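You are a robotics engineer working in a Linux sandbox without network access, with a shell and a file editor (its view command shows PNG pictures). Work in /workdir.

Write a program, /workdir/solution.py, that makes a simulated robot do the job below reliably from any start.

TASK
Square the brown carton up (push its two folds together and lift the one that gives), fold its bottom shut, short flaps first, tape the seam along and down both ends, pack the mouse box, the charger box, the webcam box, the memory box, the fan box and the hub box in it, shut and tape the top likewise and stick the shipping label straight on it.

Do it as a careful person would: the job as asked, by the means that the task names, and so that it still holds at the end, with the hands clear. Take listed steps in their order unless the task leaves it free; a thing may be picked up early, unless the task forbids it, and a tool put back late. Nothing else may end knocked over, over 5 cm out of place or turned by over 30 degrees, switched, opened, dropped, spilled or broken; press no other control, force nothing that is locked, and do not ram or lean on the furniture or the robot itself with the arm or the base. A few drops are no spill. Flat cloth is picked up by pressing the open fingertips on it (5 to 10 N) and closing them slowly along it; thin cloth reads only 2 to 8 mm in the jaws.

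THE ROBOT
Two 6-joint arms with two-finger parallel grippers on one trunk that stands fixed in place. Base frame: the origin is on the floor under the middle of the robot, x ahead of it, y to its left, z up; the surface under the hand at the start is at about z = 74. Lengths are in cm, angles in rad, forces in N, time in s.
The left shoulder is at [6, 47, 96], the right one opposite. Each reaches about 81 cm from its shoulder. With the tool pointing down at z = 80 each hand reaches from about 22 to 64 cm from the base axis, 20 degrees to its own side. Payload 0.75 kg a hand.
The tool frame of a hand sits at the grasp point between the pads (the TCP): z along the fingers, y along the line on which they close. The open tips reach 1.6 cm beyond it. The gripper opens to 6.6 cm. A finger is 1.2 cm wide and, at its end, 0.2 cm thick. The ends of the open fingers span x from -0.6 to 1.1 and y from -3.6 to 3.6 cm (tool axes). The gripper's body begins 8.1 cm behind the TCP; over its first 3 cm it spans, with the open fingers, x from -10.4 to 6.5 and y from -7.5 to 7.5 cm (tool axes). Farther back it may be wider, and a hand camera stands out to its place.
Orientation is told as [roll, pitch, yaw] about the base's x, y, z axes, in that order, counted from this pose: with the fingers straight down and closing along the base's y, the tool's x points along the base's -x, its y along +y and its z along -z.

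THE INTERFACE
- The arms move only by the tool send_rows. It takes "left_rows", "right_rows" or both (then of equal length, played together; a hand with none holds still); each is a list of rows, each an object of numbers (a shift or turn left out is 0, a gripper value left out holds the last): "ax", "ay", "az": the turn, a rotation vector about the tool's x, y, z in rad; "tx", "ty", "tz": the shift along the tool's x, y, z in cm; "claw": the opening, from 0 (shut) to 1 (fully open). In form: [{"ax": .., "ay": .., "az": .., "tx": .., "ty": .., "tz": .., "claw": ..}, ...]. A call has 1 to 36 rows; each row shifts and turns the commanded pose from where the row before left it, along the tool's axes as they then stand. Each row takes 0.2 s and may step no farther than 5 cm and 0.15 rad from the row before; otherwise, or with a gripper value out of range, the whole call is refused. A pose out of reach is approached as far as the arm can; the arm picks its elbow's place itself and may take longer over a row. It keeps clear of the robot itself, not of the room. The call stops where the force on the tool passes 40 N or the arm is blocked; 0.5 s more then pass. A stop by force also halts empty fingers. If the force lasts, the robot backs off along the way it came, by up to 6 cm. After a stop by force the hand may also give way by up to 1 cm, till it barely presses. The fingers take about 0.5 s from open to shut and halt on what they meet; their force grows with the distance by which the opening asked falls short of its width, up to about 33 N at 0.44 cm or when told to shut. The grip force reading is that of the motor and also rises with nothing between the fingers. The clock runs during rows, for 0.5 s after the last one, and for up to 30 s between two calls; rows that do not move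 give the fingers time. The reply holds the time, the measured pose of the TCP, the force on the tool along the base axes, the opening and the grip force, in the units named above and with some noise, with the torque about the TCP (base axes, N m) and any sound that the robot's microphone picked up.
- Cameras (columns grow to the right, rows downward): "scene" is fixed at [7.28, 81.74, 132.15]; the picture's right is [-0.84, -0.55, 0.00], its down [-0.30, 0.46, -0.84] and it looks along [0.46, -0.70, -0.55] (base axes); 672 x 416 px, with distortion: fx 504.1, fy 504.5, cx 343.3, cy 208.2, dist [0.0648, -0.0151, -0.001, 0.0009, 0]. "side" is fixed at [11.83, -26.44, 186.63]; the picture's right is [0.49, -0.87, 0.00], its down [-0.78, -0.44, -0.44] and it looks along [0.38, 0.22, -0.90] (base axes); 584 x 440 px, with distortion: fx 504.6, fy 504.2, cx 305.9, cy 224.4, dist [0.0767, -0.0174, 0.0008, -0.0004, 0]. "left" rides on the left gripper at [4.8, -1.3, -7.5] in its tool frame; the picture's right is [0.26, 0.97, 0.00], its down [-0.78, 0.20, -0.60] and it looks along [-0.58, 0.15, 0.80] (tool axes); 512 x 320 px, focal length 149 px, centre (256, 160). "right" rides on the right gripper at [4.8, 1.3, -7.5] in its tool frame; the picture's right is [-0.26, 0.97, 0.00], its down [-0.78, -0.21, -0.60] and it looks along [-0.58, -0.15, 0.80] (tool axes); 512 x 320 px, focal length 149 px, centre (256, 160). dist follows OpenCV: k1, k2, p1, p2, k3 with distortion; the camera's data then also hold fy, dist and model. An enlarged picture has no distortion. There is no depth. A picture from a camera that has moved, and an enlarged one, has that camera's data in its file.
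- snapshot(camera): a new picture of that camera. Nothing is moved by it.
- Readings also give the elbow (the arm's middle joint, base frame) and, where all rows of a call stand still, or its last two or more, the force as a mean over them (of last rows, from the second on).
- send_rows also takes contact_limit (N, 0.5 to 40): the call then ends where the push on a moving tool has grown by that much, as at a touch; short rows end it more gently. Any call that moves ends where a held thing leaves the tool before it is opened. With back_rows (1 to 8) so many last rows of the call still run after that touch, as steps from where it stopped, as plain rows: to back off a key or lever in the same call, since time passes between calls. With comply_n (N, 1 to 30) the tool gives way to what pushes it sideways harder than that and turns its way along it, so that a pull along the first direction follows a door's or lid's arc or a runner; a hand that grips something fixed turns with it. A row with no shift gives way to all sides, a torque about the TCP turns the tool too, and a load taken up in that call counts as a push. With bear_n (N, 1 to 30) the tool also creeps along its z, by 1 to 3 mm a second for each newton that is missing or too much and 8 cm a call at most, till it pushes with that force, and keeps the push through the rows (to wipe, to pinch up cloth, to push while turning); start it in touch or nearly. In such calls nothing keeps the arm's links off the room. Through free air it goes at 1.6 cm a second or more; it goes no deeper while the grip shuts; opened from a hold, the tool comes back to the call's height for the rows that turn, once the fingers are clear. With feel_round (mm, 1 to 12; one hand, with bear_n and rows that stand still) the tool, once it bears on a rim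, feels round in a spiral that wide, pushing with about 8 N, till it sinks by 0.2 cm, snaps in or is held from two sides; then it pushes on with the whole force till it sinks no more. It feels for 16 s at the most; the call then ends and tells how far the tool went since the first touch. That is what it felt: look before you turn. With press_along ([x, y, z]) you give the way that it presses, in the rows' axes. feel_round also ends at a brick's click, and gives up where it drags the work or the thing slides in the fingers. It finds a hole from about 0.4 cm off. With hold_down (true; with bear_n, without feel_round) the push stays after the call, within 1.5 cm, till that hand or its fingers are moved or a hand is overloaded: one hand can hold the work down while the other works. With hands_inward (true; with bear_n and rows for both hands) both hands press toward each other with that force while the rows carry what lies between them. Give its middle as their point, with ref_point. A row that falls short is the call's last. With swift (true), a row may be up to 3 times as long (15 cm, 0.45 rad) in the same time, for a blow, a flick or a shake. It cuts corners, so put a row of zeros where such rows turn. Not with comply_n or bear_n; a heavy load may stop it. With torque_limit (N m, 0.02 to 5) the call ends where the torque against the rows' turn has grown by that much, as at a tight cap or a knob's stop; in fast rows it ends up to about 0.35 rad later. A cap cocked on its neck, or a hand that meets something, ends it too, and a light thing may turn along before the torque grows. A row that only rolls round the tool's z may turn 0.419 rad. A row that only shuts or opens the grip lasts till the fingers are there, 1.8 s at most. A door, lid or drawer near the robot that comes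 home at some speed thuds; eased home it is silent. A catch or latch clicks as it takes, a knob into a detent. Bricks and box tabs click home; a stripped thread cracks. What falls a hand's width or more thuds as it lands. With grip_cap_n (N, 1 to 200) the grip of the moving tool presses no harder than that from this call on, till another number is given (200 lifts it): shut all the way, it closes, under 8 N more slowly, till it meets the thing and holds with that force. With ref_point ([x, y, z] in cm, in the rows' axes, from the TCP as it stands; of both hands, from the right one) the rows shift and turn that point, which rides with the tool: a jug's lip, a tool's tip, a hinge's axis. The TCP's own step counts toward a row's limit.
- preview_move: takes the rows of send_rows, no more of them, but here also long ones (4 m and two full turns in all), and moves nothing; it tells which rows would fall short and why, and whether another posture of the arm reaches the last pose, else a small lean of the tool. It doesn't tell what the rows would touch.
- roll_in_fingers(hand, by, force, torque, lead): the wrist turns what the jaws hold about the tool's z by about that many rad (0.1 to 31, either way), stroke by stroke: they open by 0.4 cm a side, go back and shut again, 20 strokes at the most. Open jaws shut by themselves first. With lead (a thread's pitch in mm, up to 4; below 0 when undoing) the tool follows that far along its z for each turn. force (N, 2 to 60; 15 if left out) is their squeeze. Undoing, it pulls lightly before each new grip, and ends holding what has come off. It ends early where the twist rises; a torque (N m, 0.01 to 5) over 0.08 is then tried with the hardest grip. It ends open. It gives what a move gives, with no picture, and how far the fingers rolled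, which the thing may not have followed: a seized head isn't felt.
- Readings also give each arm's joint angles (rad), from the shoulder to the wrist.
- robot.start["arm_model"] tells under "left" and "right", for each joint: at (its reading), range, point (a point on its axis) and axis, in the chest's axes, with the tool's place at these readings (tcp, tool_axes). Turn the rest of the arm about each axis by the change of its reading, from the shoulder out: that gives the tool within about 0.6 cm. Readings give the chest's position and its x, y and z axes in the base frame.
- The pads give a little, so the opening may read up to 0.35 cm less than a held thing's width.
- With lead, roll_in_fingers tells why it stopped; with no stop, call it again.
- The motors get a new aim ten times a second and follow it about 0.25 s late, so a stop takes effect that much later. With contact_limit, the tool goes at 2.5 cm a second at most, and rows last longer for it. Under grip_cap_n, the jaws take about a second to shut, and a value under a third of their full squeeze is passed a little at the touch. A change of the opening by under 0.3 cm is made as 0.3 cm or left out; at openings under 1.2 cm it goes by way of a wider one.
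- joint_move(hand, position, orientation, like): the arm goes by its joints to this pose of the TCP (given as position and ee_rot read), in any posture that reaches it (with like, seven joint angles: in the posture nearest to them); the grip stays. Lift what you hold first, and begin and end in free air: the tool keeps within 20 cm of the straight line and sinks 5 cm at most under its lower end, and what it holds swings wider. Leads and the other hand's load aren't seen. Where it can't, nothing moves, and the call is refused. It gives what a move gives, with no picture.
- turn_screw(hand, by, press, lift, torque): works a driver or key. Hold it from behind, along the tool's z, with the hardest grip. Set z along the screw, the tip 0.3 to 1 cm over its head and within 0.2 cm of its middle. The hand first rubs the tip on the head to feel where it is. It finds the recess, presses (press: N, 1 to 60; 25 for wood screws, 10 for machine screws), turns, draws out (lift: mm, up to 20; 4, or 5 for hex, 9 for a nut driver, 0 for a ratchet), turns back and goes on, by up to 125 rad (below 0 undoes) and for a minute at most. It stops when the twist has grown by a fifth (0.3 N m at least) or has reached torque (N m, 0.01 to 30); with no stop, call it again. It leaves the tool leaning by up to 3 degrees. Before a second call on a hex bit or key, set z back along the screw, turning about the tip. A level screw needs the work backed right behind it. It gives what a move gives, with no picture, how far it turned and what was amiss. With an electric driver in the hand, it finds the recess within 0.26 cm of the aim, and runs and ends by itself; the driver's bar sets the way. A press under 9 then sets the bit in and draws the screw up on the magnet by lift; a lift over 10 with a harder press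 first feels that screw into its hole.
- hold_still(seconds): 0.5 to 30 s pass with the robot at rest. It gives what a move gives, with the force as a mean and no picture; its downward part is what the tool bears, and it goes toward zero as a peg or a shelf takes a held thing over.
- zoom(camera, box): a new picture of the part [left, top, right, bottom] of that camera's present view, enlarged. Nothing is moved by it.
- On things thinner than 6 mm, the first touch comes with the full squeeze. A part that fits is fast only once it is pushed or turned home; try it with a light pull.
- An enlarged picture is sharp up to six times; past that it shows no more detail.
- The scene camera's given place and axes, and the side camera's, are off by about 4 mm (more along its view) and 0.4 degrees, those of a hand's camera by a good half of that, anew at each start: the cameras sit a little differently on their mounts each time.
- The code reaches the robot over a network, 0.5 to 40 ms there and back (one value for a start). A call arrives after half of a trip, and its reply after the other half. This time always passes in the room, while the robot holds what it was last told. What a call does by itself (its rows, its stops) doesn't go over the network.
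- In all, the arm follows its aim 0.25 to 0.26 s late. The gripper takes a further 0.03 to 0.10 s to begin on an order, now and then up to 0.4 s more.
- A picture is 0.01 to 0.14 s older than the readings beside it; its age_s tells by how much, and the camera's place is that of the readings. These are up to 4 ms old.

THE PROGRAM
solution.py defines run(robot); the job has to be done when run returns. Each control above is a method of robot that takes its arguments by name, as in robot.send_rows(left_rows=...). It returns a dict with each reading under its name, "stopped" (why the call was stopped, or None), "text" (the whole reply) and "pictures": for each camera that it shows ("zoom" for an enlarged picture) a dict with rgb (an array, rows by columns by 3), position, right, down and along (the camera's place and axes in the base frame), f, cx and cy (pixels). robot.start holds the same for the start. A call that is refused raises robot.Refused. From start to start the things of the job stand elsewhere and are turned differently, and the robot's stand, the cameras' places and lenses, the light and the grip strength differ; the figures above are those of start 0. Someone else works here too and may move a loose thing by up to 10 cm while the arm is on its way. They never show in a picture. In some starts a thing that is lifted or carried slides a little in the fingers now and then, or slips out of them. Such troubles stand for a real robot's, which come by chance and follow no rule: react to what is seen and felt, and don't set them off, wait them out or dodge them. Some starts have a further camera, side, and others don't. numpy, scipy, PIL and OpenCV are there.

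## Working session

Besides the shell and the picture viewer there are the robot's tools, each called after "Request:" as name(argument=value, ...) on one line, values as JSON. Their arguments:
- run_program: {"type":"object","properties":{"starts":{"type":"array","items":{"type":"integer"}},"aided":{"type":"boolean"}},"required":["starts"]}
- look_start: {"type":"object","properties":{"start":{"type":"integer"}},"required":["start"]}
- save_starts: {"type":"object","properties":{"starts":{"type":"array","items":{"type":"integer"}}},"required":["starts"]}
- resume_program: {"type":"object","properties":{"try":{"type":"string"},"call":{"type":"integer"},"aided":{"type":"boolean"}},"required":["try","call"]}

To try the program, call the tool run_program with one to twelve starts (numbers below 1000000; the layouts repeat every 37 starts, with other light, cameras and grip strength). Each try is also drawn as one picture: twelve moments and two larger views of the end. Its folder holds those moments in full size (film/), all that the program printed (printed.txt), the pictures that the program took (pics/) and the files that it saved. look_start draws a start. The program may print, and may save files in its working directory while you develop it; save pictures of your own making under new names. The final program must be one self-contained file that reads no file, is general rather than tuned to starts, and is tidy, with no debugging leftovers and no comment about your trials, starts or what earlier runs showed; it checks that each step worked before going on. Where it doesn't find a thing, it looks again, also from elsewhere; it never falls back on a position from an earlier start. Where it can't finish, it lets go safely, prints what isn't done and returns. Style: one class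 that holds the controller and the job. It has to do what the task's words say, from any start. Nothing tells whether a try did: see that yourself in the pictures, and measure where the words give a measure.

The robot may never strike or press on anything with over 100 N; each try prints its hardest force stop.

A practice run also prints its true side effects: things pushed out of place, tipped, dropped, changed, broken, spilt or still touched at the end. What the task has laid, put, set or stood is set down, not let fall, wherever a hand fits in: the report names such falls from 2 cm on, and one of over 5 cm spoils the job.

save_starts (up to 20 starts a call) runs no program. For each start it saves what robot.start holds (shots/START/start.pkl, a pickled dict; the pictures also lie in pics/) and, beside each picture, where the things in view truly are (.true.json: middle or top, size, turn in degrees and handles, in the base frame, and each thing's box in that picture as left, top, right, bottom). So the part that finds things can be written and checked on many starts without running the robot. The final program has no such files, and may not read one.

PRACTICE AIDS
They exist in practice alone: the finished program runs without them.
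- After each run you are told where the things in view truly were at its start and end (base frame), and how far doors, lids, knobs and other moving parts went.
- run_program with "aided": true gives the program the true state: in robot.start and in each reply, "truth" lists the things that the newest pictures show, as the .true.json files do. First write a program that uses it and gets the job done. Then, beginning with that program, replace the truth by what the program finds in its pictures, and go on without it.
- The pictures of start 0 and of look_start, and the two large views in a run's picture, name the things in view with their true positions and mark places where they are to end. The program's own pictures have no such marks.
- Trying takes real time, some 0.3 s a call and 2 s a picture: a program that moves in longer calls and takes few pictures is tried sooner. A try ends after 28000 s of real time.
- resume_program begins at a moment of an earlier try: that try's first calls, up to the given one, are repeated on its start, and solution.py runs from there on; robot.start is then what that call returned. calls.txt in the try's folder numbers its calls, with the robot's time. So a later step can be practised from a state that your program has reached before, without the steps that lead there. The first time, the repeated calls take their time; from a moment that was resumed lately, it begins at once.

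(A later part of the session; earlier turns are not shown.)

Request:
run_program(starts=[420,421,422,423,424,425,426,427,428,429,430,431], aided=true)

```text
start 420: the program ran to its end; ended at 1255 s after 852 calls; force stops 0; side effects: none; picture: runs/129_start420/film.png
truly, at the start (base frame, cm): mouse box middle [36.3, 51.5, 75.9], turned 82.0 degrees; brown carton inside top [38.5, 13.0, 82.3], turned -90.0 degrees; charger box middle [33.3, 34.2, 75.7], turned -180.0 degrees; webcam box middle [63.3, 13.4, 76.3], turned 50.0 degrees; memory box middle [54.4, 48.2, 75.0], turned 23.0 degrees; fan box middle [57.9, 30.4, 75.2], turned -148.0 degrees; hub box middle [66.3, 43.0, 75.2], turned 111.0 degrees; shipping label middle [53.5, -37.5, 81.5], turned -90.0 degrees; brown carton back bottom flap middle [33.9, -3.0, 75.1], turned to 0.0 degrees (shut 90.0, open 0.0); brown carton right bottom flap middle [34.3, -6.0, 74.5], turned to -0.0 degrees (shut 90.0, open 0.0); brown carton front bottom flap middle [33.9, 13.0, 74.2], turned to 0.0 degrees (shut 90.0, open 0.0); brown carton back wall middle [43.0, -3.0, 75.1], turned to 178.0 degrees (shut 90.0, open 0.0); brown carton left bottom flap middle [34.3, 16.0, 74.8], turned to 0.0 degrees (shut 90.0, open 0.0); brown carton left wall middle [43.0, 16.0, 74.8], turned to 2.0 degrees (shut 90.0, open 0.0); brown carton back top flap middle [52.1, -3.0, 75.1], turned to 0.0 degrees (shut 90.0, open 0.0); brown carton front top flap middle [52.1, 13.0, 74.2], turned to 0.0 degrees (shut 90.0, open 0.0)
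truly, at the end (base frame, cm): brown carton middle [37.0, -12.3, 79.2], turned 179.0 degrees; mouse box middle [37.1, -7.3, 76.2], turned 178.0 degrees; brown carton inside top [37.2, -4.2, 74.8], turned 179.0 degrees; charger box middle [37.3, -6.5, 79.8], turned -1.0 degrees; webcam box middle [38.0, 1.0, 76.8], turned -95.0 degrees; memory box middle [31.0, -5.8, 75.7], turned 178.0 degrees; fan box middle [44.0, -8.5, 75.9], turned 178.0 degrees; hub box middle [43.4, -1.1, 75.9], turned 176.0 degrees; shipping label middle [37.4, -8.5, 84.5], turned -90.0 degrees; label feeder middle [56.1, -37.5, 77.7], turned -90.0 degrees
truly, parts that move: brown carton back bottom flap turns from 90 (shut) to 0 (open) degrees: 0 at the start, -2.6 to 90.3 on the way, 90 at the end; brown carton right bottom flap turns from 90 (shut) to 0 (open) degrees: -0 at the start, -0 to 142.5 on the way, 89.7 at the end; brown carton front bottom flap turns from 90 (shut) to 0 (open) degrees: 0 at the start, -1.2 to 90.3 on the way, 90 at the end; brown carton back wall turns from 90 (shut) to 0 (open) degrees: 178 at the start, 45 to 178 on the way, 88.4 at the end; brown carton left bottom flap turns from 90 (shut) to 0 (open) degrees: 0 at the start, 0 to 143.5 on the way, 89.7 at the end; brown carton left wall turns from 90 (shut) to 0 (open) degrees: 2 at the start, 2 to 99.4 on the way, 91.6 at the end; brown carton back top flap turns from 90 (shut) to 0 (open) degrees: 0 at the start, -151.7 to 90.3 on the way, 90.2 at the end; brown carton front top flap turns from 90 (shut) to 0 (open) degrees: 0 at the start, -153.1 to 90.3 on the way, 90.3 at the end

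start 421: the program ran to its end; ended at 1220 s after 844 calls; force stops 0; side effects: none; picture: runs/129_start421/film.png
truly, at the start (base frame, cm): brown carton middle [47.0, 4.5, 74.2], turned -83.0 degrees; mouse box middle [38.3, 47.8, 75.9], turned 64.0 degrees; brown carton inside top [42.6, 4.0, 82.3], turned -83.0 degrees; charger box middle [60.6, 35.9, 75.7], turned -113.0 degrees; webcam box middle [56.9, 26.3, 76.3], turned -121.0 degrees; memory box middle [46.3, 36.6, 75.0], turned 88.0 degrees; fan box middle [43.7, 20.8, 75.2], turned -85.0 degrees; hub box middle [35.7, 27.0, 75.2], turned -25.0 degrees; shipping label middle [59.3, -50.2, 81.5], turned -117.0 degrees; brown carton back bottom flap middle [39.8, -12.4, 75.1], turned to 0.0 degrees (shut 90.0, open 0.0); brown carton right bottom flap middle [40.5, -15.4, 74.5], turned to -0.0 degrees (shut 90.0, open 0.0); brown carton front bottom flap middle [37.9, 3.4, 74.2], turned to 0.0 degrees (shut 90.0, open 0.0); brown carton left bottom flap middle [38.0, 6.5, 74.8], turned to 0.0 degrees (shut 90.0, open 0.0); brown carton back wall middle [48.8, -11.4, 75.1], turned to 178.0 degrees (shut 90.0, open 0.0); brown carton left wall middle [46.7, 7.5, 74.8], turned to 2.0 degrees (shut 90.0, open 0.0); brown carton back top flap middle [57.9, -10.4, 75.1], turned to 0.0 degrees (shut 90.0, open 0.0)
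truly, at the end (base frame, cm): brown carton middle [37.2, -13.9, 79.2], turned 177.0 degrees; mouse box middle [37.4, -8.9, 76.2], turned 177.0 degrees; brown carton inside top [37.6, -5.7, 74.8], turned 177.0 degrees; charger box middle [37.7, -8.2, 79.8], turned -4.0 degrees; webcam box middle [38.2, -0.6, 77.0], turned 86.0 degrees; memory box middle [31.5, -6.9, 75.7], turned 175.0 degrees; fan box middle [44.4, -10.2, 75.9], turned -1.0 degrees; hub box middle [43.5, -3.0, 75.9], turned -9.0 degrees; shipping label middle [37.9, -9.6, 84.5], turned -94.0 degrees; red tape gun middle [44.3, -31.3, 76.9], turned -7.0 degrees; label feeder middle [61.6, -51.4, 77.7], turned -117.0 degrees
truly, parts that move: brown carton back bottom flap turns from 90 (shut) to 0 (open) degrees: 0 at the start, -3 to 90.3 on the way, 90 at the end; brown carton right bottom flap turns from 90 (shut) to 0 (open) degrees: -0 at the start, -0 to 141.7 on the way, 89.7 at the end; brown carton front bottom flap turns from 90 (shut) to 0 (open) degrees: 0 at the start, -0.9 to 90.3 on the way, 90 at the end; brown carton left bottom flap turns from 90 (shut) to 0 (open) degrees: 0 at the start, 0 to 142.4 on the way, 89.7 at the end; brown carton back wall turns from 90 (shut) to 0 (open) degrees: 178 at the start, 45 to 178 on the way, 88.9 at the end; brown carton left wall turns from 90 (shut) to 0 (open) degrees: 2 at the start, 2 to 100.7 on the way, 91.1 at the end; brown carton back top flap turns from 90 (shut) to 0 (open) degrees: 0 at the start, -153.5 to 90.3 on the way, 90.2 at the end; brown carton left top flap turns from 90 (shut) to 0 (open) degrees: 0 at the start, 0 to 142 on the way, 89.9 at the end

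start 422: the program ran to its end; ended at 1451 s after 1006 calls; force stops 0; side effects: none; picture: runs/129_start422/film.png
truly, at the start (base frame, cm): brown carton middle [45.8, 3.8, 74.2], turned -119.0 degrees; mouse box middle [32.4, 26.8, 75.9], turned 0.0 degrees; brown carton inside top [41.9, 5.9, 82.3], turned -119.0 degrees; charger box middle [49.2, 41.5, 75.7], turned 121.0 degrees; webcam box middle [62.8, 17.0, 76.3], turned -119.0 degrees; memory box middle [62.8, 28.4, 75.0], turned -22.0 degrees; fan box middle [52.7, 23.8, 75.2], turned 63.0 degrees; hub box middle [72.3, 21.8, 75.2], turned -163.0 degrees; shipping label middle [55.5, -49.7, 81.5], turned -103.0 degrees; brown carton back bottom flap middle [30.1, -5.8, 75.1], turned to 0.0 degrees (shut 90.0, open 0.0); brown carton back wall middle [38.1, -10.2, 75.1], turned to 178.0 degrees (shut 90.0, open 0.0); brown carton right bottom flap middle [29.0, -8.7, 74.5], turned to -0.0 degrees (shut 90.0, open 0.0); brown carton right wall middle [36.6, -12.9, 74.5], turned to 2.0 degrees (shut 90.0, open 0.0); brown carton back top flap middle [46.1, -14.6, 75.1], turned to 0.0 degrees (shut 90.0, open 0.0); brown carton front bottom flap middle [37.8, 8.2, 74.2], turned to 0.0 degrees (shut 90.0, open 0.0); brown carton left bottom flap middle [39.6, 10.6, 74.8], turned to 0.0 degrees (shut 90.0, open 0.0)
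truly, at the end (base frame, cm): brown carton middle [37.7, -12.7, 79.2], turned 179.0 degrees; mouse box middle [37.6, -7.7, 76.4], turned 180.0 degrees; brown carton inside top [37.8, -4.6, 74.8], turned 179.0 degrees; charger box middle [38.3, -7.1, 80.0], turned 180.0 degrees; webcam box middle [38.1, 0.8, 77.0], turned 88.0 degrees; memory box middle [31.2, -5.7, 75.7], turned 179.0 degrees; fan box middle [44.5, -8.6, 75.9], turned -91.0 degrees; hub box middle [43.7, -1.7, 75.9], turned -4.0 degrees; shipping label middle [38.1, -8.6, 84.5], turned -90.0 degrees; label feeder middle [58.0, -50.2, 77.7], turned -103.0 degrees; red tape gun middle [46.4, -28.1, 76.9], turned 3.0 degrees
truly, parts that move: brown carton back bottom flap turns from 90 (shut) to 0 (open) degrees: 0 at the start, -2.4 to 90.3 on the way, 90 at the end; brown carton back wall turns from 90 (shut) to 0 (open) degrees: 178 at the start, 45 to 178 on the way, 89.8 at the end; brown carton right bottom flap turns from 90 (shut) to 0 (open) degrees: -0 at the start, -0 to 141 on the way, 89.7 at the end; brown carton right wall turns from 90 (shut) to 0 (open) degrees: 2 at the start, 2 to 135 on the way, 90.2 at the end; brown carton back top flap turns from 90 (shut) to 0 (open) degrees: 0 at the start, -149.9 to 90.3 on the way, 90.2 at the end; brown carton front bottom flap turns from 90 (shut) to 0 (open) degrees: 0 at the start, -1.4 to 90.3 on the way, 90 at the end; brown carton left bottom flap turns from 90 (shut) to 0 (open) degrees: 0 at the start, 0 to 142.2 on the way, 89.7 at the end; brown carton left wall turns from 90 (shut) to 0 (open) degrees: 2 at the start, 2 to 98.2 on the way, 90.2 at the end
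Trouble: the arm stopped short (stopped in row 3 (left hand): the held thing left the tool; the commanded pose is now the measured one)
Trouble: the fan box does not lie flat
Trouble: neither hand can take the fan box
Trouble: the fan box does not lie flat

start 423: the program ran to its end; ended at 1224 s after 836 calls; force stops 0; side effects: none; picture: runs/129_start423/film.png
truly, at the start (base frame, cm): brown carton middle [43.0, 13.0, 74.2], turned -90.0 degrees; mouse box middle [56.6, 30.5, 75.9], turned -157.0 degrees; brown carton inside top [38.5, 13.0, 82.3], turned -90.0 degrees; charger box middle [33.8, 48.8, 75.7], turned 165.0 degrees; webcam box middle [44.8, 39.6, 76.3], turned 3.0 degrees; memory box middle [50.3, 49.8, 75.0], turned -117.0 degrees; fan box middle [36.1, 37.4, 75.2], turned -172.0 degrees; hub box middle [61.4, 16.2, 75.2], turned 112.0 degrees; shipping label middle [53.5, -37.5, 81.5], turned -90.0 degrees; brown carton back bottom flap middle [33.9, -3.0, 75.1], turned to 0.0 degrees (shut 90.0, open 0.0); brown carton right bottom flap middle [34.3, -6.0, 74.5], turned to -0.0 degrees (shut 90.0, open 0.0); brown carton back wall middle [43.0, -3.0, 75.1], turned to 178.0 degrees (shut 90.0, open 0.0); brown carton front bottom flap middle [33.9, 13.0, 74.2], turned to 0.0 degrees (shut 90.0, open 0.0); brown carton left bottom flap middle [34.3, 16.0, 74.8], turned to 0.0 degrees (shut 90.0, open 0.0); brown carton left wall middle [43.0, 16.0, 74.8], turned to 2.0 degrees (shut 90.0, open 0.0); brown carton back top flap middle [52.1, -3.0, 75.1], turned to 0.0 degrees (shut 90.0, open 0.0)
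truly, at the end (base frame, cm): brown carton middle [37.5, -13.4, 79.2], turned 179.0 degrees; mouse box middle [37.4, -7.8, 76.2], turned 179.0 degrees; charger box middle [37.7, -7.9, 79.8], turned 178.0 degrees; webcam box middle [38.3, -0.1, 76.8], turned -93.0 degrees; memory box middle [31.0, -6.7, 75.7], turned -2.0 degrees; fan box middle [44.4, -9.8, 75.9], turned -2.0 degrees; hub box middle [43.6, -2.6, 75.9], turned -5.0 degrees; shipping label middle [37.6, -9.3, 84.5], turned -91.0 degrees; label feeder middle [56.1, -37.5, 77.7], turned -90.0 degrees
truly, parts that move: brown carton back bottom flap turns from 90 (shut) to 0 (open) degrees: 0 at the start, -3.1 to 90.3 on the way, 90 at the end; brown carton right bottom flap turns from 90 (shut) to 0 (open) degrees: -0 at the start, -0 to 141.1 on the way, 89.7 at the end; brown carton back wall turns from 90 (shut) to 0 (open) degrees: 178 at the start, 45 to 178 on the way, 89.7 at the end; brown carton front bottom flap turns from 90 (shut) to 0 (open) degrees: 0 at the start, -1.4 to 90.3 on the way, 90 at the end; brown carton left bottom flap turns from 90 (shut) to 0 (open) degrees: 0 at the start, 0 to 141.3 on the way, 89.7 at the end; brown carton left wall turns from 90 (shut) to 0 (open) degrees: 2 at the start, 2 to 99.6 on the way, 90.4 at the end; brown carton back top flap turns from 90 (shut) to 0 (open) degrees: 0 at the start, -152.2 to 90.3 on the way, 90.2 at the end; brown carton left top flap turns from 90 (shut) to 0 (open) degrees: 0 at the start, 0 to 145.7 on the way, 89.9 at the end

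start 424: the program ran to its end; ended at 1256 s after 867 calls; force stops 0; side effects: none; picture: runs/129_start424/film.png
truly, at the start (base frame, cm): brown carton middle [38.0, 1.4, 74.2], turned -70.0 degrees; mouse box middle [41.7, 23.3, 75.9], turned 121.0 degrees; brown carton inside top [33.8, -0.1, 82.3], turned -70.0 degrees; charger box middle [51.3, 36.1, 75.7], turned -39.0 degrees; webcam box middle [57.0, 5.4, 76.3], turned -175.0 degrees; memory box middle [59.5, 19.9, 75.0], turned -35.0 degrees; fan box middle [73.7, 28.0, 75.2], turned 95.0 degrees; hub box middle [61.5, 42.3, 75.2], turned -169.0 degrees; shipping label middle [57.7, -50.2, 81.5], turned -95.0 degrees; brown carton front bottom flap middle [29.4, -1.6, 74.2], turned to 0.0 degrees (shut 90.0, open 0.0); brown carton left bottom flap middle [28.8, 1.3, 74.8], turned to 0.0 degrees (shut 90.0, open 0.0); brown carton back bottom flap middle [34.8, -16.7, 75.1], turned to 0.0 degrees (shut 90.0, open 0.0); brown carton right bottom flap middle [36.2, -19.4, 74.5], turned to -0.0 degrees (shut 90.0, open 0.0); brown carton left wall middle [37.0, 4.3, 74.8], turned to 2.0 degrees (shut 90.0, open 0.0); brown carton back wall middle [43.4, -13.6, 75.1], turned to 178.0 degrees (shut 90.0, open 0.0); brown carton right wall middle [44.5, -16.5, 74.5], turned to 2.0 degrees (shut 90.0, open 0.0)
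truly, at the end (base frame, cm): brown carton middle [37.5, -13.2, 79.2], turned 179.0 degrees; mouse box middle [37.6, -8.2, 76.2], turned 179.0 degrees; charger box middle [37.5, -7.4, 79.8], turned -1.0 degrees; webcam box middle [38.1, 0.4, 76.8], turned 89.0 degrees; memory box middle [31.5, -6.5, 75.7], turned -2.0 degrees; fan box middle [44.4, -9.0, 75.9], turned 179.0 degrees; hub box middle [43.7, -1.9, 75.9], turned 0.0 degrees; shipping label middle [37.5, -8.9, 84.5], turned -91.0 degrees; red tape gun middle [44.9, -33.6, 76.9], turned 3.0 degrees; label feeder middle [60.3, -50.4, 77.7], turned -95.0 degrees
truly, parts that move: brown carton front bottom flap turns from 90 (shut) to 0 (open) degrees: 0 at the start, -1.5 to 90.3 on the way, 90 at the end; brown carton left bottom flap turns from 90 (shut) to 0 (open) degrees: 0 at the start, 0 to 142.1 on the way, 89.7 at the end; brown carton back bottom flap turns from 90 (shut) to 0 (open) degrees: 0 at the start, -2.8 to 90.3 on the way, 90 at the end; brown carton right bottom flap turns from 90 (shut) to 0 (open) degrees: -0 at the start, -0 to 142.4 on the way, 89.7 at the end; brown carton left wall turns from 90 (shut) to 0 (open) degrees: 2 at the start, 2 to 100.5 on the way, 90 at the end; brown carton back wall turns from 90 (shut) to 0 (open) degrees: 178 at the start, 45 to 178 on the way, 90 at the end; brown carton right wall turns from 90 (shut) to 0 (open) degrees: 2 at the start, 2 to 135 on the way, 90 at the end; brown carton left top flap turns from 90 (shut) to 0 (open) degrees: 0 at the start, 0 to 146 on the way, 89.9 at the end

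start 425: the program ran to its end; ended at 1230 s after 839 calls; force stops 0; side effects: none; picture: runs/129_start425/film.png
truly, at the start (base frame, cm): brown carton middle [39.7, 4.2, 74.2], turned -82.0 degrees; mouse box middle [33.6, 25.1, 75.9], turned -134.0 degrees; brown carton inside top [35.2, 3.6, 82.3], turned -82.0 degrees; charger box middle [67.0, 28.8, 75.7], turned 20.0 degrees; webcam box middle [54.6, 21.2, 76.3], turned 82.0 degrees; memory box middle [36.2, 38.2, 75.0], turned 90.0 degrees; fan box middle [52.5, 29.7, 75.2], turned 177.0 degrees; hub box middle [44.5, 24.7, 75.2], turned 158.0 degrees; shipping label middle [54.1, -50.1, 81.5], turned -54.0 degrees; brown carton back bottom flap middle [32.9, -12.9, 75.1], turned to 0.0 degrees (shut 90.0, open 0.0); brown carton back wall middle [41.9, -11.6, 75.1], turned to 178.0 degrees (shut 90.0, open 0.0); brown carton front bottom flap middle [30.6, 2.9, 74.2], turned to 0.0 degrees (shut 90.0, open 0.0); brown carton left bottom flap middle [30.6, 5.9, 74.8], turned to 0.0 degrees (shut 90.0, open 0.0); brown carton left wall middle [39.2, 7.2, 74.8], turned to 2.0 degrees (shut 90.0, open 0.0); brown carton right bottom flap middle [33.7, -15.9, 74.5], turned to -0.0 degrees (shut 90.0, open 0.0); brown carton right wall middle [42.3, -14.7, 74.5], turned to 2.0 degrees (shut 90.0, open 0.0)
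truly, at the end (base frame, cm): brown carton middle [36.7, -12.2, 79.2], turned 179.0 degrees; mouse box middle [36.9, -6.8, 76.2], turned -2.0 degrees; charger box middle [37.1, -6.5, 79.8], turned 178.0 degrees; webcam box middle [37.4, 1.2, 77.0], turned -94.0 degrees; memory box middle [30.6, -5.4, 75.7], turned 178.0 degrees; fan box middle [43.8, -8.2, 75.9], turned 178.0 degrees; hub box middle [43.2, -0.9, 75.9], turned 175.0 degrees; shipping label middle [37.3, -8.1, 84.5], turned -91.0 degrees; label feeder middle [56.3, -48.6, 77.7], turned -54.0 degrees; red tape gun middle [43.7, -30.5, 76.9], turned 6.0 degrees
truly, parts that move: brown carton back bottom flap turns from 90 (shut) to 0 (open) degrees: 0 at the start, -2.8 to 90.3 on the way, 90 at the end; brown carton back wall turns from 90 (shut) to 0 (open) degrees: 178 at the start, 45 to 178 on the way, 88.6 at the end; brown carton front bottom flap turns from 90 (shut) to 0 (open) degrees: 0 at the start, -1.3 to 90.3 on the way, 90 at the end; brown carton left bottom flap turns from 90 (shut) to 0 (open) degrees: 0 at the start, 0 to 143.1 on the way, 89.7 at the end; brown carton left wall turns from 90 (shut) to 0 (open) degrees: 2 at the start, 2 to 100.6 on the way, 91.4 at the end; brown carton right bottom flap turns from 90 (shut) to 0 (open) degrees: -0 at the start, -0 to 141.3 on the way, 89.7 at the end; brown carton right wall turns from 90 (shut) to 0 (open) degrees: 2 at the start, 2 to 135 on the way, 91.4 at the end; brown carton left top flap turns from 90 (shut) to 0 (open) degrees: 0 at the start, 0 to 146.1 on the way, 90 at the end
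Trouble: a pose is out of reach

start 426: the program ran to its end; ended at 1243 s after 839 calls; force stops 0; side effects: none; picture: runs/129_start426/film.png
truly, at the start (base frame, cm): brown carton middle [29.0, 15.2, 74.2], turned -82.0 degrees; mouse box middle [58.6, 12.4, 75.9], turned 23.0 degrees; brown carton inside top [24.6, 14.6, 82.3], turned -82.0 degrees; charger box middle [38.5, 45.0, 75.7], turned 37.0 degrees; webcam box middle [52.2, -2.4, 76.3], turned -170.0 degrees; memory box middle [55.6, 53.1, 75.0], turned -70.0 degrees; fan box middle [41.4, 32.0, 75.2], turned 136.0 degrees; hub box middle [58.3, 42.4, 75.2], turned -130.0 degrees; shipping label middle [43.7, -37.6, 81.5], turned -109.0 degrees; brown carton back wall middle [31.1, -0.7, 75.1], turned to 178.0 degrees (shut 90.0, open 0.0); brown carton back bottom flap middle [22.1, -1.9, 75.1], turned to 0.0 degrees (shut 90.0, open 0.0); brown carton back top flap middle [40.2, 0.5, 75.1], turned to 0.0 degrees (shut 90.0, open 0.0); brown carton front bottom flap middle [19.9, 14.0, 74.2], turned to 0.0 degrees (shut 90.0, open 0.0); brown carton left wall middle [28.6, 18.2, 74.8], turned to 2.0 degrees (shut 90.0, open 0.0); brown carton left bottom flap middle [19.9, 17.0, 74.8], turned to 0.0 degrees (shut 90.0, open 0.0); brown carton front top flap middle [38.1, 16.4, 74.2], turned to 0.0 degrees (shut 90.0, open 0.0)
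truly, at the end (base frame, cm): brown carton middle [37.7, -10.8, 79.2], turned 180.0 degrees; mouse box middle [37.8, -5.7, 76.2], turned 179.0 degrees; charger box middle [38.0, -5.3, 79.8], turned 180.0 degrees; webcam box middle [38.5, 2.7, 77.0], turned 87.0 degrees; memory box middle [31.5, -4.0, 75.7], turned -1.0 degrees; fan box middle [44.6, -6.6, 75.9], turned 180.0 degrees; hub box middle [43.9, 0.7, 75.9], turned 0.0 degrees; shipping label middle [38.4, -6.6, 84.5], turned -90.0 degrees; label feeder middle [46.2, -38.4, 77.7], turned -109.0 degrees
truly, parts that move: brown carton back wall turns from 90 (shut) to 0 (open) degrees: 178 at the start, 45 to 178 on the way, 88.5 at the end; brown carton back bottom flap turns from 90 (shut) to 0 (open) degrees: 0 at the start, -2.8 to 90.3 on the way, 90 at the end; brown carton back top flap turns from 90 (shut) to 0 (open) degrees: 0 at the start, -151.7 to 90.3 on the way, 90.1 at the end; brown carton front bottom flap turns from 90 (shut) to 0 (open) degrees: 0 at the start, -1.4 to 90.3 on the way, 90 at the end; brown carton left wall turns from 90 (shut) to 0 (open) degrees: 2 at the start, 2 to 100 on the way, 91.5 at the end; brown carton left bottom flap turns from 90 (shut) to 0 (open) degrees: 0 at the start, 0 to 142.7 on the way, 89.7 at the end; brown carton front top flap turns from 90 (shut) to 0 (open) degrees: 0 at the start, -152.9 to 90.3 on the way, 90.2 at the end; brown carton left top flap turns from 90 (shut) to 0 (open) degrees: 0 at the start, 0 to 144.4 on the way, 90 at the end

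start 427: the program ran to its end; ended at 1243 s after 855 calls; force stops 0; side effects: none; picture: runs/129_start427/film.png
truly, at the start (base frame, cm): mouse box middle [31.9, 41.3, 75.9], turned -144.0 degrees; brown carton inside top [40.2, 19.1, 82.3], turned -95.0 degrees; charger box middle [34.3, 55.1, 75.7], turned -114.0 degrees; webcam box middle [65.0, 35.7, 76.3], turned 151.0 degrees; memory box middle [52.9, 51.4, 75.0], turned -70.0 degrees; fan box middle [48.2, 37.6, 75.2], turned 77.0 degrees; hub box middle [63.6, 14.7, 75.2], turned -59.0 degrees; shipping label middle [47.0, -41.0, 81.5], turned -63.0 degrees; brown carton back bottom flap middle [34.1, 3.6, 75.1], turned to 0.0 degrees (shut 90.0, open 0.0); brown carton right bottom flap middle [34.2, 0.5, 74.5], turned to -0.0 degrees (shut 90.0, open 0.0); brown carton back wall middle [43.2, 2.8, 75.1], turned to 178.0 degrees (shut 90.0, open 0.0); brown carton right wall middle [43.0, -0.2, 74.5], turned to 2.0 degrees (shut 90.0, open 0.0); brown carton front bottom flap middle [35.5, 19.5, 74.2], turned to 0.0 degrees (shut 90.0, open 0.0); brown carton left bottom flap middle [36.2, 22.5, 74.8], turned to 0.0 degrees (shut 90.0, open 0.0); brown carton back top flap middle [52.3, 2.0, 75.1], turned to 0.0 degrees (shut 90.0, open 0.0); brown carton right top flap middle [51.7, -1.0, 74.5], turned to -0.0 degrees (shut 90.0, open 0.0)
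truly, at the end (base frame, cm): brown carton middle [37.2, -11.3, 79.2], turned 179.0 degrees; mouse box middle [37.3, -6.3, 76.2], turned -1.0 degrees; brown carton inside top [37.3, -3.1, 74.8], turned 179.0 degrees; charger box middle [37.2, -5.9, 79.8], turned -1.0 degrees; webcam box middle [37.8, 2.2, 77.0], turned -92.0 degrees; memory box middle [31.0, -4.8, 75.7], turned 1.0 degrees; fan box middle [44.4, -7.2, 75.9], turned -180.0 degrees; hub box middle [43.2, -0.1, 75.9], turned 180.0 degrees; shipping label middle [37.7, -6.9, 84.5], turned -88.0 degrees; label feeder middle [49.4, -39.8, 77.7], turned -63.0 degrees
truly, parts that move: brown carton back bottom flap turns from 90 (shut) to 0 (open) degrees: 0 at the start, -2.6 to 90.3 on the way, 90 at the end; brown carton right bottom flap turns from 90 (shut) to 0 (open) degrees: -0 at the start, -0 to 142.4 on the way, 89.7 at the end; brown carton back wall turns from 90 (shut) to 0 (open) degrees: 178 at the start, 45 to 178 on the way, 89.6 at the end; brown carton right wall turns from 90 (shut) to 0 (open) degrees: 2 at the start, 2 to 135 on the way, 90.4 at the end; brown carton front bottom flap turns from 90 (shut) to 0 (open) degrees: 0 at the start, -1.2 to 90.3 on the way, 90 at the end; brown carton left bottom flap turns from 90 (shut) to 0 (open) degrees: 0 at the start, 0 to 142.4 on the way, 89.7 at the end; brown carton back top flap turns from 90 (shut) to 0 (open) degrees: 0 at the start, -151.3 to 90.3 on the way, 90.2 at the end; brown carton right top flap turns from 90 (shut) to 0 (open) degrees: -0 at the start, -0 to 146.8 on the way, 89.9 at the end

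start 428: the program ran to its end; ended at 1251 s after 868 calls; force stops 0; side effects: none; picture: runs/129_start428/film.png
truly, at the start (base frame, cm): brown carton middle [41.9, 10.8, 74.2], turned -77.0 degrees; mouse box middle [39.5, 31.9, 75.9], turned -16.0 degrees; brown carton inside top [37.5, 9.8, 82.3], turned -77.0 degrees; charger box middle [38.0, 44.1, 75.7], turned -176.0 degrees; webcam box middle [62.2, 36.7, 76.3], turned -172.0 degrees; memory box middle [57.4, 47.4, 75.0], turned -39.0 degrees; fan box middle [30.2, 32.5, 75.2], turned 97.0 degrees; hub box middle [57.2, 20.4, 75.2], turned -128.0 degrees; shipping label middle [62.8, -38.4, 81.5], turned -101.0 degrees; brown carton back bottom flap middle [36.5, -6.9, 75.1], turned to 0.0 degrees (shut 90.0, open 0.0); brown carton back wall middle [45.4, -4.8, 75.1], turned to 178.0 degrees (shut 90.0, open 0.0); brown carton front bottom flap middle [33.0, 8.7, 74.2], turned to 0.0 degrees (shut 90.0, open 0.0); brown carton left bottom flap middle [32.7, 11.7, 74.8], turned to 0.0 degrees (shut 90.0, open 0.0); brown carton left wall middle [41.2, 13.7, 74.8], turned to 2.0 degrees (shut 90.0, open 0.0); brown carton back top flap middle [54.3, -2.8, 75.1], turned to 0.0 degrees (shut 90.0, open 0.0); red tape gun middle [49.2, -21.4, 76.9], turned -1.0 degrees
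truly, at the end (base frame, cm): brown carton middle [38.4, -12.1, 79.2], turned 179.0 degrees; mouse box middle [38.6, -7.0, 76.2], turned 0.0 degrees; brown carton inside top [38.5, -3.9, 74.8], turned 179.0 degrees; charger box middle [38.5, -6.4, 79.8], turned 0.0 degrees; webcam box middle [38.8, 1.5, 76.8], turned 89.0 degrees; memory box middle [32.3, -5.1, 75.7], turned 0.0 degrees; fan box middle [45.3, -7.7, 75.9], turned 180.0 degrees; hub box middle [44.6, -0.7, 75.9], turned -2.0 degrees; shipping label middle [38.7, -7.9, 84.5], turned -90.0 degrees
truly, parts that move: brown carton back bottom flap turns from 90 (shut) to 0 (open) degrees: 0 at the start, -2.6 to 90.3 on the way, 90 at the end; brown carton back wall turns from 90 (shut) to 0 (open) degrees: 178 at the start, 45 to 178 on the way, 90.3 at the end; brown carton front bottom flap turns from 90 (shut) to 0 (open) degrees: 0 at the start, -1 to 90.3 on the way, 90 at the end; brown carton left bottom flap turns from 90 (shut) to 0 (open) degrees: 0 at the start, 0 to 141.9 on the way, 89.7 at the end; brown carton left wall turns from 90 (shut) to 0 (open) degrees: 2 at the start, 2 to 96.1 on the way, 89.7 at the end; brown carton back top flap turns from 90 (shut) to 0 (open) degrees: 0 at the start, -149.7 to 90.3 on the way, 90.2 at the end; brown carton left top flap turns from 90 (shut) to 0 (open) degrees: 0 at the start, 0 to 146 on the way, 89.9 at the end; brown carton front top flap turns from 90 (shut) to 0 (open) degrees: 0 at the start, -154.2 to 90.3 on the way, 90.2 at the end

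start 429: the program ran to its end; ended at 1256 s after 860 calls; force stops 0; side effects: none; picture: runs/129_start429/film.png
truly, at the start (base frame, cm): mouse box middle [38.1, 36.1, 75.9], turned -75.0 degrees; brown carton inside top [38.5, -2.0, 82.3], turned -90.0 degrees; charger box middle [31.3, 15.4, 75.7], turned 94.0 degrees; webcam box middle [64.8, 10.8, 76.3], turned -74.0 degrees; memory box middle [55.9, 32.7, 75.0], turned -70.0 degrees; fan box middle [50.2, 18.0, 75.2], turned -156.0 degrees; hub box middle [63.0, 23.4, 75.2], turned -169.0 degrees; shipping label middle [53.5, -52.5, 81.5], turned -90.0 degrees; brown carton left bottom flap middle [34.3, 1.0, 74.8], turned to 0.0 degrees (shut 90.0, open 0.0); brown carton left wall middle [43.0, 1.0, 74.8], turned to 2.0 degrees (shut 90.0, open 0.0); brown carton front bottom flap middle [33.9, -2.0, 74.2], turned to 0.0 degrees (shut 90.0, open 0.0); brown carton left top flap middle [51.7, 1.0, 74.8], turned to 0.0 degrees (shut 90.0, open 0.0); brown carton back bottom flap middle [33.9, -18.0, 75.1], turned to 0.0 degrees (shut 90.0, open 0.0); brown carton front top flap middle [52.1, -2.0, 74.2], turned to 0.0 degrees (shut 90.0, open 0.0); brown carton right bottom flap middle [34.3, -21.0, 74.5], turned to -0.0 degrees (shut 90.0, open 0.0); brown carton back wall middle [43.0, -18.0, 75.1], turned to 178.0 degrees (shut 90.0, open 0.0)
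truly, at the end (base frame, cm): brown carton middle [37.5, -13.6, 79.2], turned 180.0 degrees; mouse box middle [37.7, -8.6, 76.2], turned 0.0 degrees; brown carton inside top [37.5, -5.4, 74.8], turned 180.0 degrees; charger box middle [38.0, -8.1, 79.8], turned 180.0 degrees; webcam box middle [37.9, -0.1, 77.0], turned 88.0 degrees; memory box middle [31.5, -6.9, 75.7], turned -1.0 degrees; fan box middle [44.3, -9.3, 75.9], turned 89.0 degrees; hub box middle [43.8, -2.1, 75.9], turned -2.0 degrees; shipping label middle [37.6, -9.4, 84.5], turned -90.0 degrees; red tape gun middle [44.9, -37.6, 76.9], turned 0.0 degrees; label feeder middle [56.1, -52.5, 77.7], turned -90.0 degrees
truly, parts that move: brown carton left bottom flap turns from 90 (shut) to 0 (open) degrees: 0 at the start, 0 to 142.9 on the way, 89.7 at the end; brown carton left wall turns from 90 (shut) to 0 (open) degrees: 2 at the start, 2 to 99.7 on the way, 90.8 at the end; brown carton front bottom flap turns from 90 (shut) to 0 (open) degrees: 0 at the start, -1 to 90.3 on the way, 90 at the end; brown carton left top flap turns from 90 (shut) to 0 (open) degrees: 0 at the start, 0 to 146 on the way, 89.9 at the end; brown carton back bottom flap turns from 90 (shut) to 0 (open) degrees: 0 at the start, -3.3 to 90.3 on the way, 90 at the end; brown carton front top flap turns from 90 (shut) to 0 (open) degrees: 0 at the start, -152.7 to 90.3 on the way, 90.2 at the end; brown carton right bottom flap turns from 90 (shut) to 0 (open) degrees: -0 at the start, -0 to 140.4 on the way, 89.7 at the end; brown carton back wall turns from 90 (shut) to 0 (open) degrees: 178 at the start, 45 to 178 on the way, 89.2 at the end

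start 430: the program ran to its end; ended at 1433 s after 1005 calls; force stops 0; side effects: none; picture: runs/129_start430/film.png
truly, at the start (base frame, cm): brown carton middle [32.9, 5.0, 74.2], turned -71.0 degrees; mouse box middle [36.3, 25.4, 75.9], turned -112.0 degrees; brown carton inside top [28.7, 3.6, 82.3], turned -71.0 degrees; charger box middle [30.2, 39.8, 75.7], turned -144.0 degrees; webcam box middle [51.9, 42.7, 76.3], turned -151.0 degrees; memory box middle [63.7, 35.4, 75.0], turned 159.0 degrees; fan box middle [58.0, 16.6, 75.2], turned 65.0 degrees; hub box middle [48.3, 20.9, 75.2], turned -58.0 degrees; shipping label middle [54.4, -45.6, 81.5], turned -67.0 degrees; brown carton back bottom flap middle [29.5, -13.1, 75.1], turned to 0.0 degrees (shut 90.0, open 0.0); brown carton back wall middle [38.2, -10.1, 75.1], turned to 178.0 degrees (shut 90.0, open 0.0); brown carton front bottom flap middle [24.3, 2.1, 74.2], turned to 0.0 degrees (shut 90.0, open 0.0); brown carton left bottom flap middle [23.7, 5.0, 74.8], turned to 0.0 degrees (shut 90.0, open 0.0); brown carton left wall middle [32.0, 7.9, 74.8], turned to 2.0 degrees (shut 90.0, open 0.0); brown carton back top flap middle [46.8, -7.1, 75.1], turned to 0.0 degrees (shut 90.0, open 0.0); brown carton front top flap middle [41.6, 8.0, 74.2], turned to 0.0 degrees (shut 90.0, open 0.0)
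truly, at the end (base frame, cm): brown carton middle [35.2, -13.1, 79.2], turned -178.0 degrees; mouse box middle [35.0, -7.9, 76.2], turned 2.0 degrees; charger box middle [35.3, -7.8, 79.8], turned 2.0 degrees; webcam box middle [34.9, 0.4, 77.0], turned 91.0 degrees; memory box middle [28.9, -6.4, 75.7], turned -178.0 degrees; fan box middle [41.7, -8.7, 75.9], turned -179.0 degrees; hub box middle [40.3, -1.4, 75.9], turned -2.0 degrees; shipping label middle [35.5, -9.0, 84.5], turned -87.0 degrees; label feeder middle [56.8, -44.6, 77.7], turned -67.0 degrees; red tape gun middle [43.8, -25.7, 76.9], turned 3.0 degrees
truly, parts that move: brown carton back bottom flap turns from 90 (shut) to 0 (open) degrees: 0 at the start, -2.5 to 90.3 on the way, 90 at the end; brown carton back wall turns from 90 (shut) to 0 (open) degrees: 178 at the start, 45 to 178 on the way, 89 at the end; brown carton front bottom flap turns from 90 (shut) to 0 (open) degrees: 0 at the start, -1.3 to 90.3 on the way, 90 at the end; brown carton left bottom flap turns from 90 (shut) to 0 (open) degrees: 0 at the start, 0 to 141.5 on the way, 89.7 at the end; brown carton left wall turns from 90 (shut) to 0 (open) degrees: 2 at the start, 2 to 98.2 on the way, 91 at the end; brown carton back top flap turns from 90 (shut) to 0 (open) degrees: 0 at the start, -152.9 to 90.3 on the way, 90.2 at the end; brown carton front top flap turns from 90 (shut) to 0 (open) degrees: 0 at the start, -154.6 to 90.3 on the way, 90.2 at the end; brown carton left top flap turns from 90 (shut) to 0 (open) degrees: 0 at the start, -0.2 to 144.7 on the way, 89.9 at the end
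Trouble: the arm stopped short (stopped in row 3 (left hand): the held thing left the tool; the commanded pose is now the measured one)
Trouble: the arm stopped short (out of reach)

start 431: the program ran to its end; ended at 1232 s after 806 calls; force stops 0; side effects: none; picture: runs/129_start431/film.png
truly, at the start (base frame, cm): brown carton middle [43.0, 11.5, 74.2], turned -75.0 degrees; mouse box middle [39.5, 38.6, 75.9], turned -145.0 degrees; brown carton inside top [38.6, 10.4, 82.3], turned -75.0 degrees; charger box middle [58.5, 39.7, 75.7], turned 105.0 degrees; webcam box middle [53.5, 31.7, 76.3], turned -97.0 degrees; memory box middle [58.6, 53.3, 75.0], turned -112.0 degrees; fan box middle [33.8, 50.3, 75.2], turned 13.0 degrees; hub box middle [44.3, 51.2, 75.2], turned -122.0 degrees; shipping label middle [51.9, -41.0, 81.5], turned -76.0 degrees; brown carton front bottom flap middle [34.1, 9.2, 74.2], turned to 0.0 degrees (shut 90.0, open 0.0); brown carton left bottom flap middle [33.7, 12.3, 74.8], turned to 0.0 degrees (shut 90.0, open 0.0); brown carton back bottom flap middle [38.1, -6.2, 75.1], turned to 0.0 degrees (shut 90.0, open 0.0); brown carton left wall middle [42.2, 14.5, 74.8], turned to 2.0 degrees (shut 90.0, open 0.0); brown carton back wall middle [47.0, -3.9, 75.1], turned to 178.0 degrees (shut 90.0, open 0.0); brown carton left top flap middle [50.7, 16.7, 74.8], turned to 0.0 degrees (shut 90.0, open 0.0); brown carton front top flap middle [51.8, 13.8, 74.2], turned to 0.0 degrees (shut 90.0, open 0.0)
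truly, at the end (base frame, cm): brown carton middle [37.0, -12.6, 79.2], turned 179.0 degrees; mouse box middle [37.0, -7.6, 76.2], turned -1.0 degrees; brown carton inside top [37.1, -4.4, 74.8], turned 179.0 degrees; charger box middle [37.3, -6.9, 79.8], turned 179.0 degrees; webcam box middle [37.8, 0.9, 76.8], turned 87.0 degrees; memory box middle [31.3, -5.8, 75.7], turned 1.0 degrees; fan box middle [44.1, -7.9, 75.9], turned 180.0 degrees; hub box middle [43.4, -1.2, 75.9], turned 2.0 degrees; shipping label middle [37.8, -8.3, 84.5], turned -88.0 degrees; label feeder middle [54.5, -40.3, 77.7], turned -76.0 degrees
truly, parts that move: brown carton front bottom flap turns from 90 (shut) to 0 (open) degrees: 0 at the start, -1.5 to 90.3 on the way, 90 at the end; brown carton left bottom flap turns from 90 (shut) to 0 (open) degrees: 0 at the start, 0 to 142.2 on the way, 89.7 at the end; brown carton back bottom flap turns from 90 (shut) to 0 (open) degrees: 0 at the start, -2.6 to 90.3 on the way, 90 at the end; brown carton left wall turns from 90 (shut) to 0 (open) degrees: 2 at the start, 2 to 100.1 on the way, 91.2 at the end; brown carton back wall turns from 90 (shut) to 0 (open) degrees: 178 at the start, 45 to 178 on the way, 88.8 at the end; brown carton left top flap turns from 90 (shut) to 0 (open) degrees: 0 at the start, 0 to 146.1 on the way, 89.9 at the end; brown carton front top flap turns from 90 (shut) to 0 (open) degrees: 0 at the start, -154.2 to 90.3 on the way, 90.2 at the end; brown carton back top flap turns from 90 (shut) to 0 (open) degrees: 0 at the start, -149.5 to 90.3 on the way, 90.1 at the end
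```

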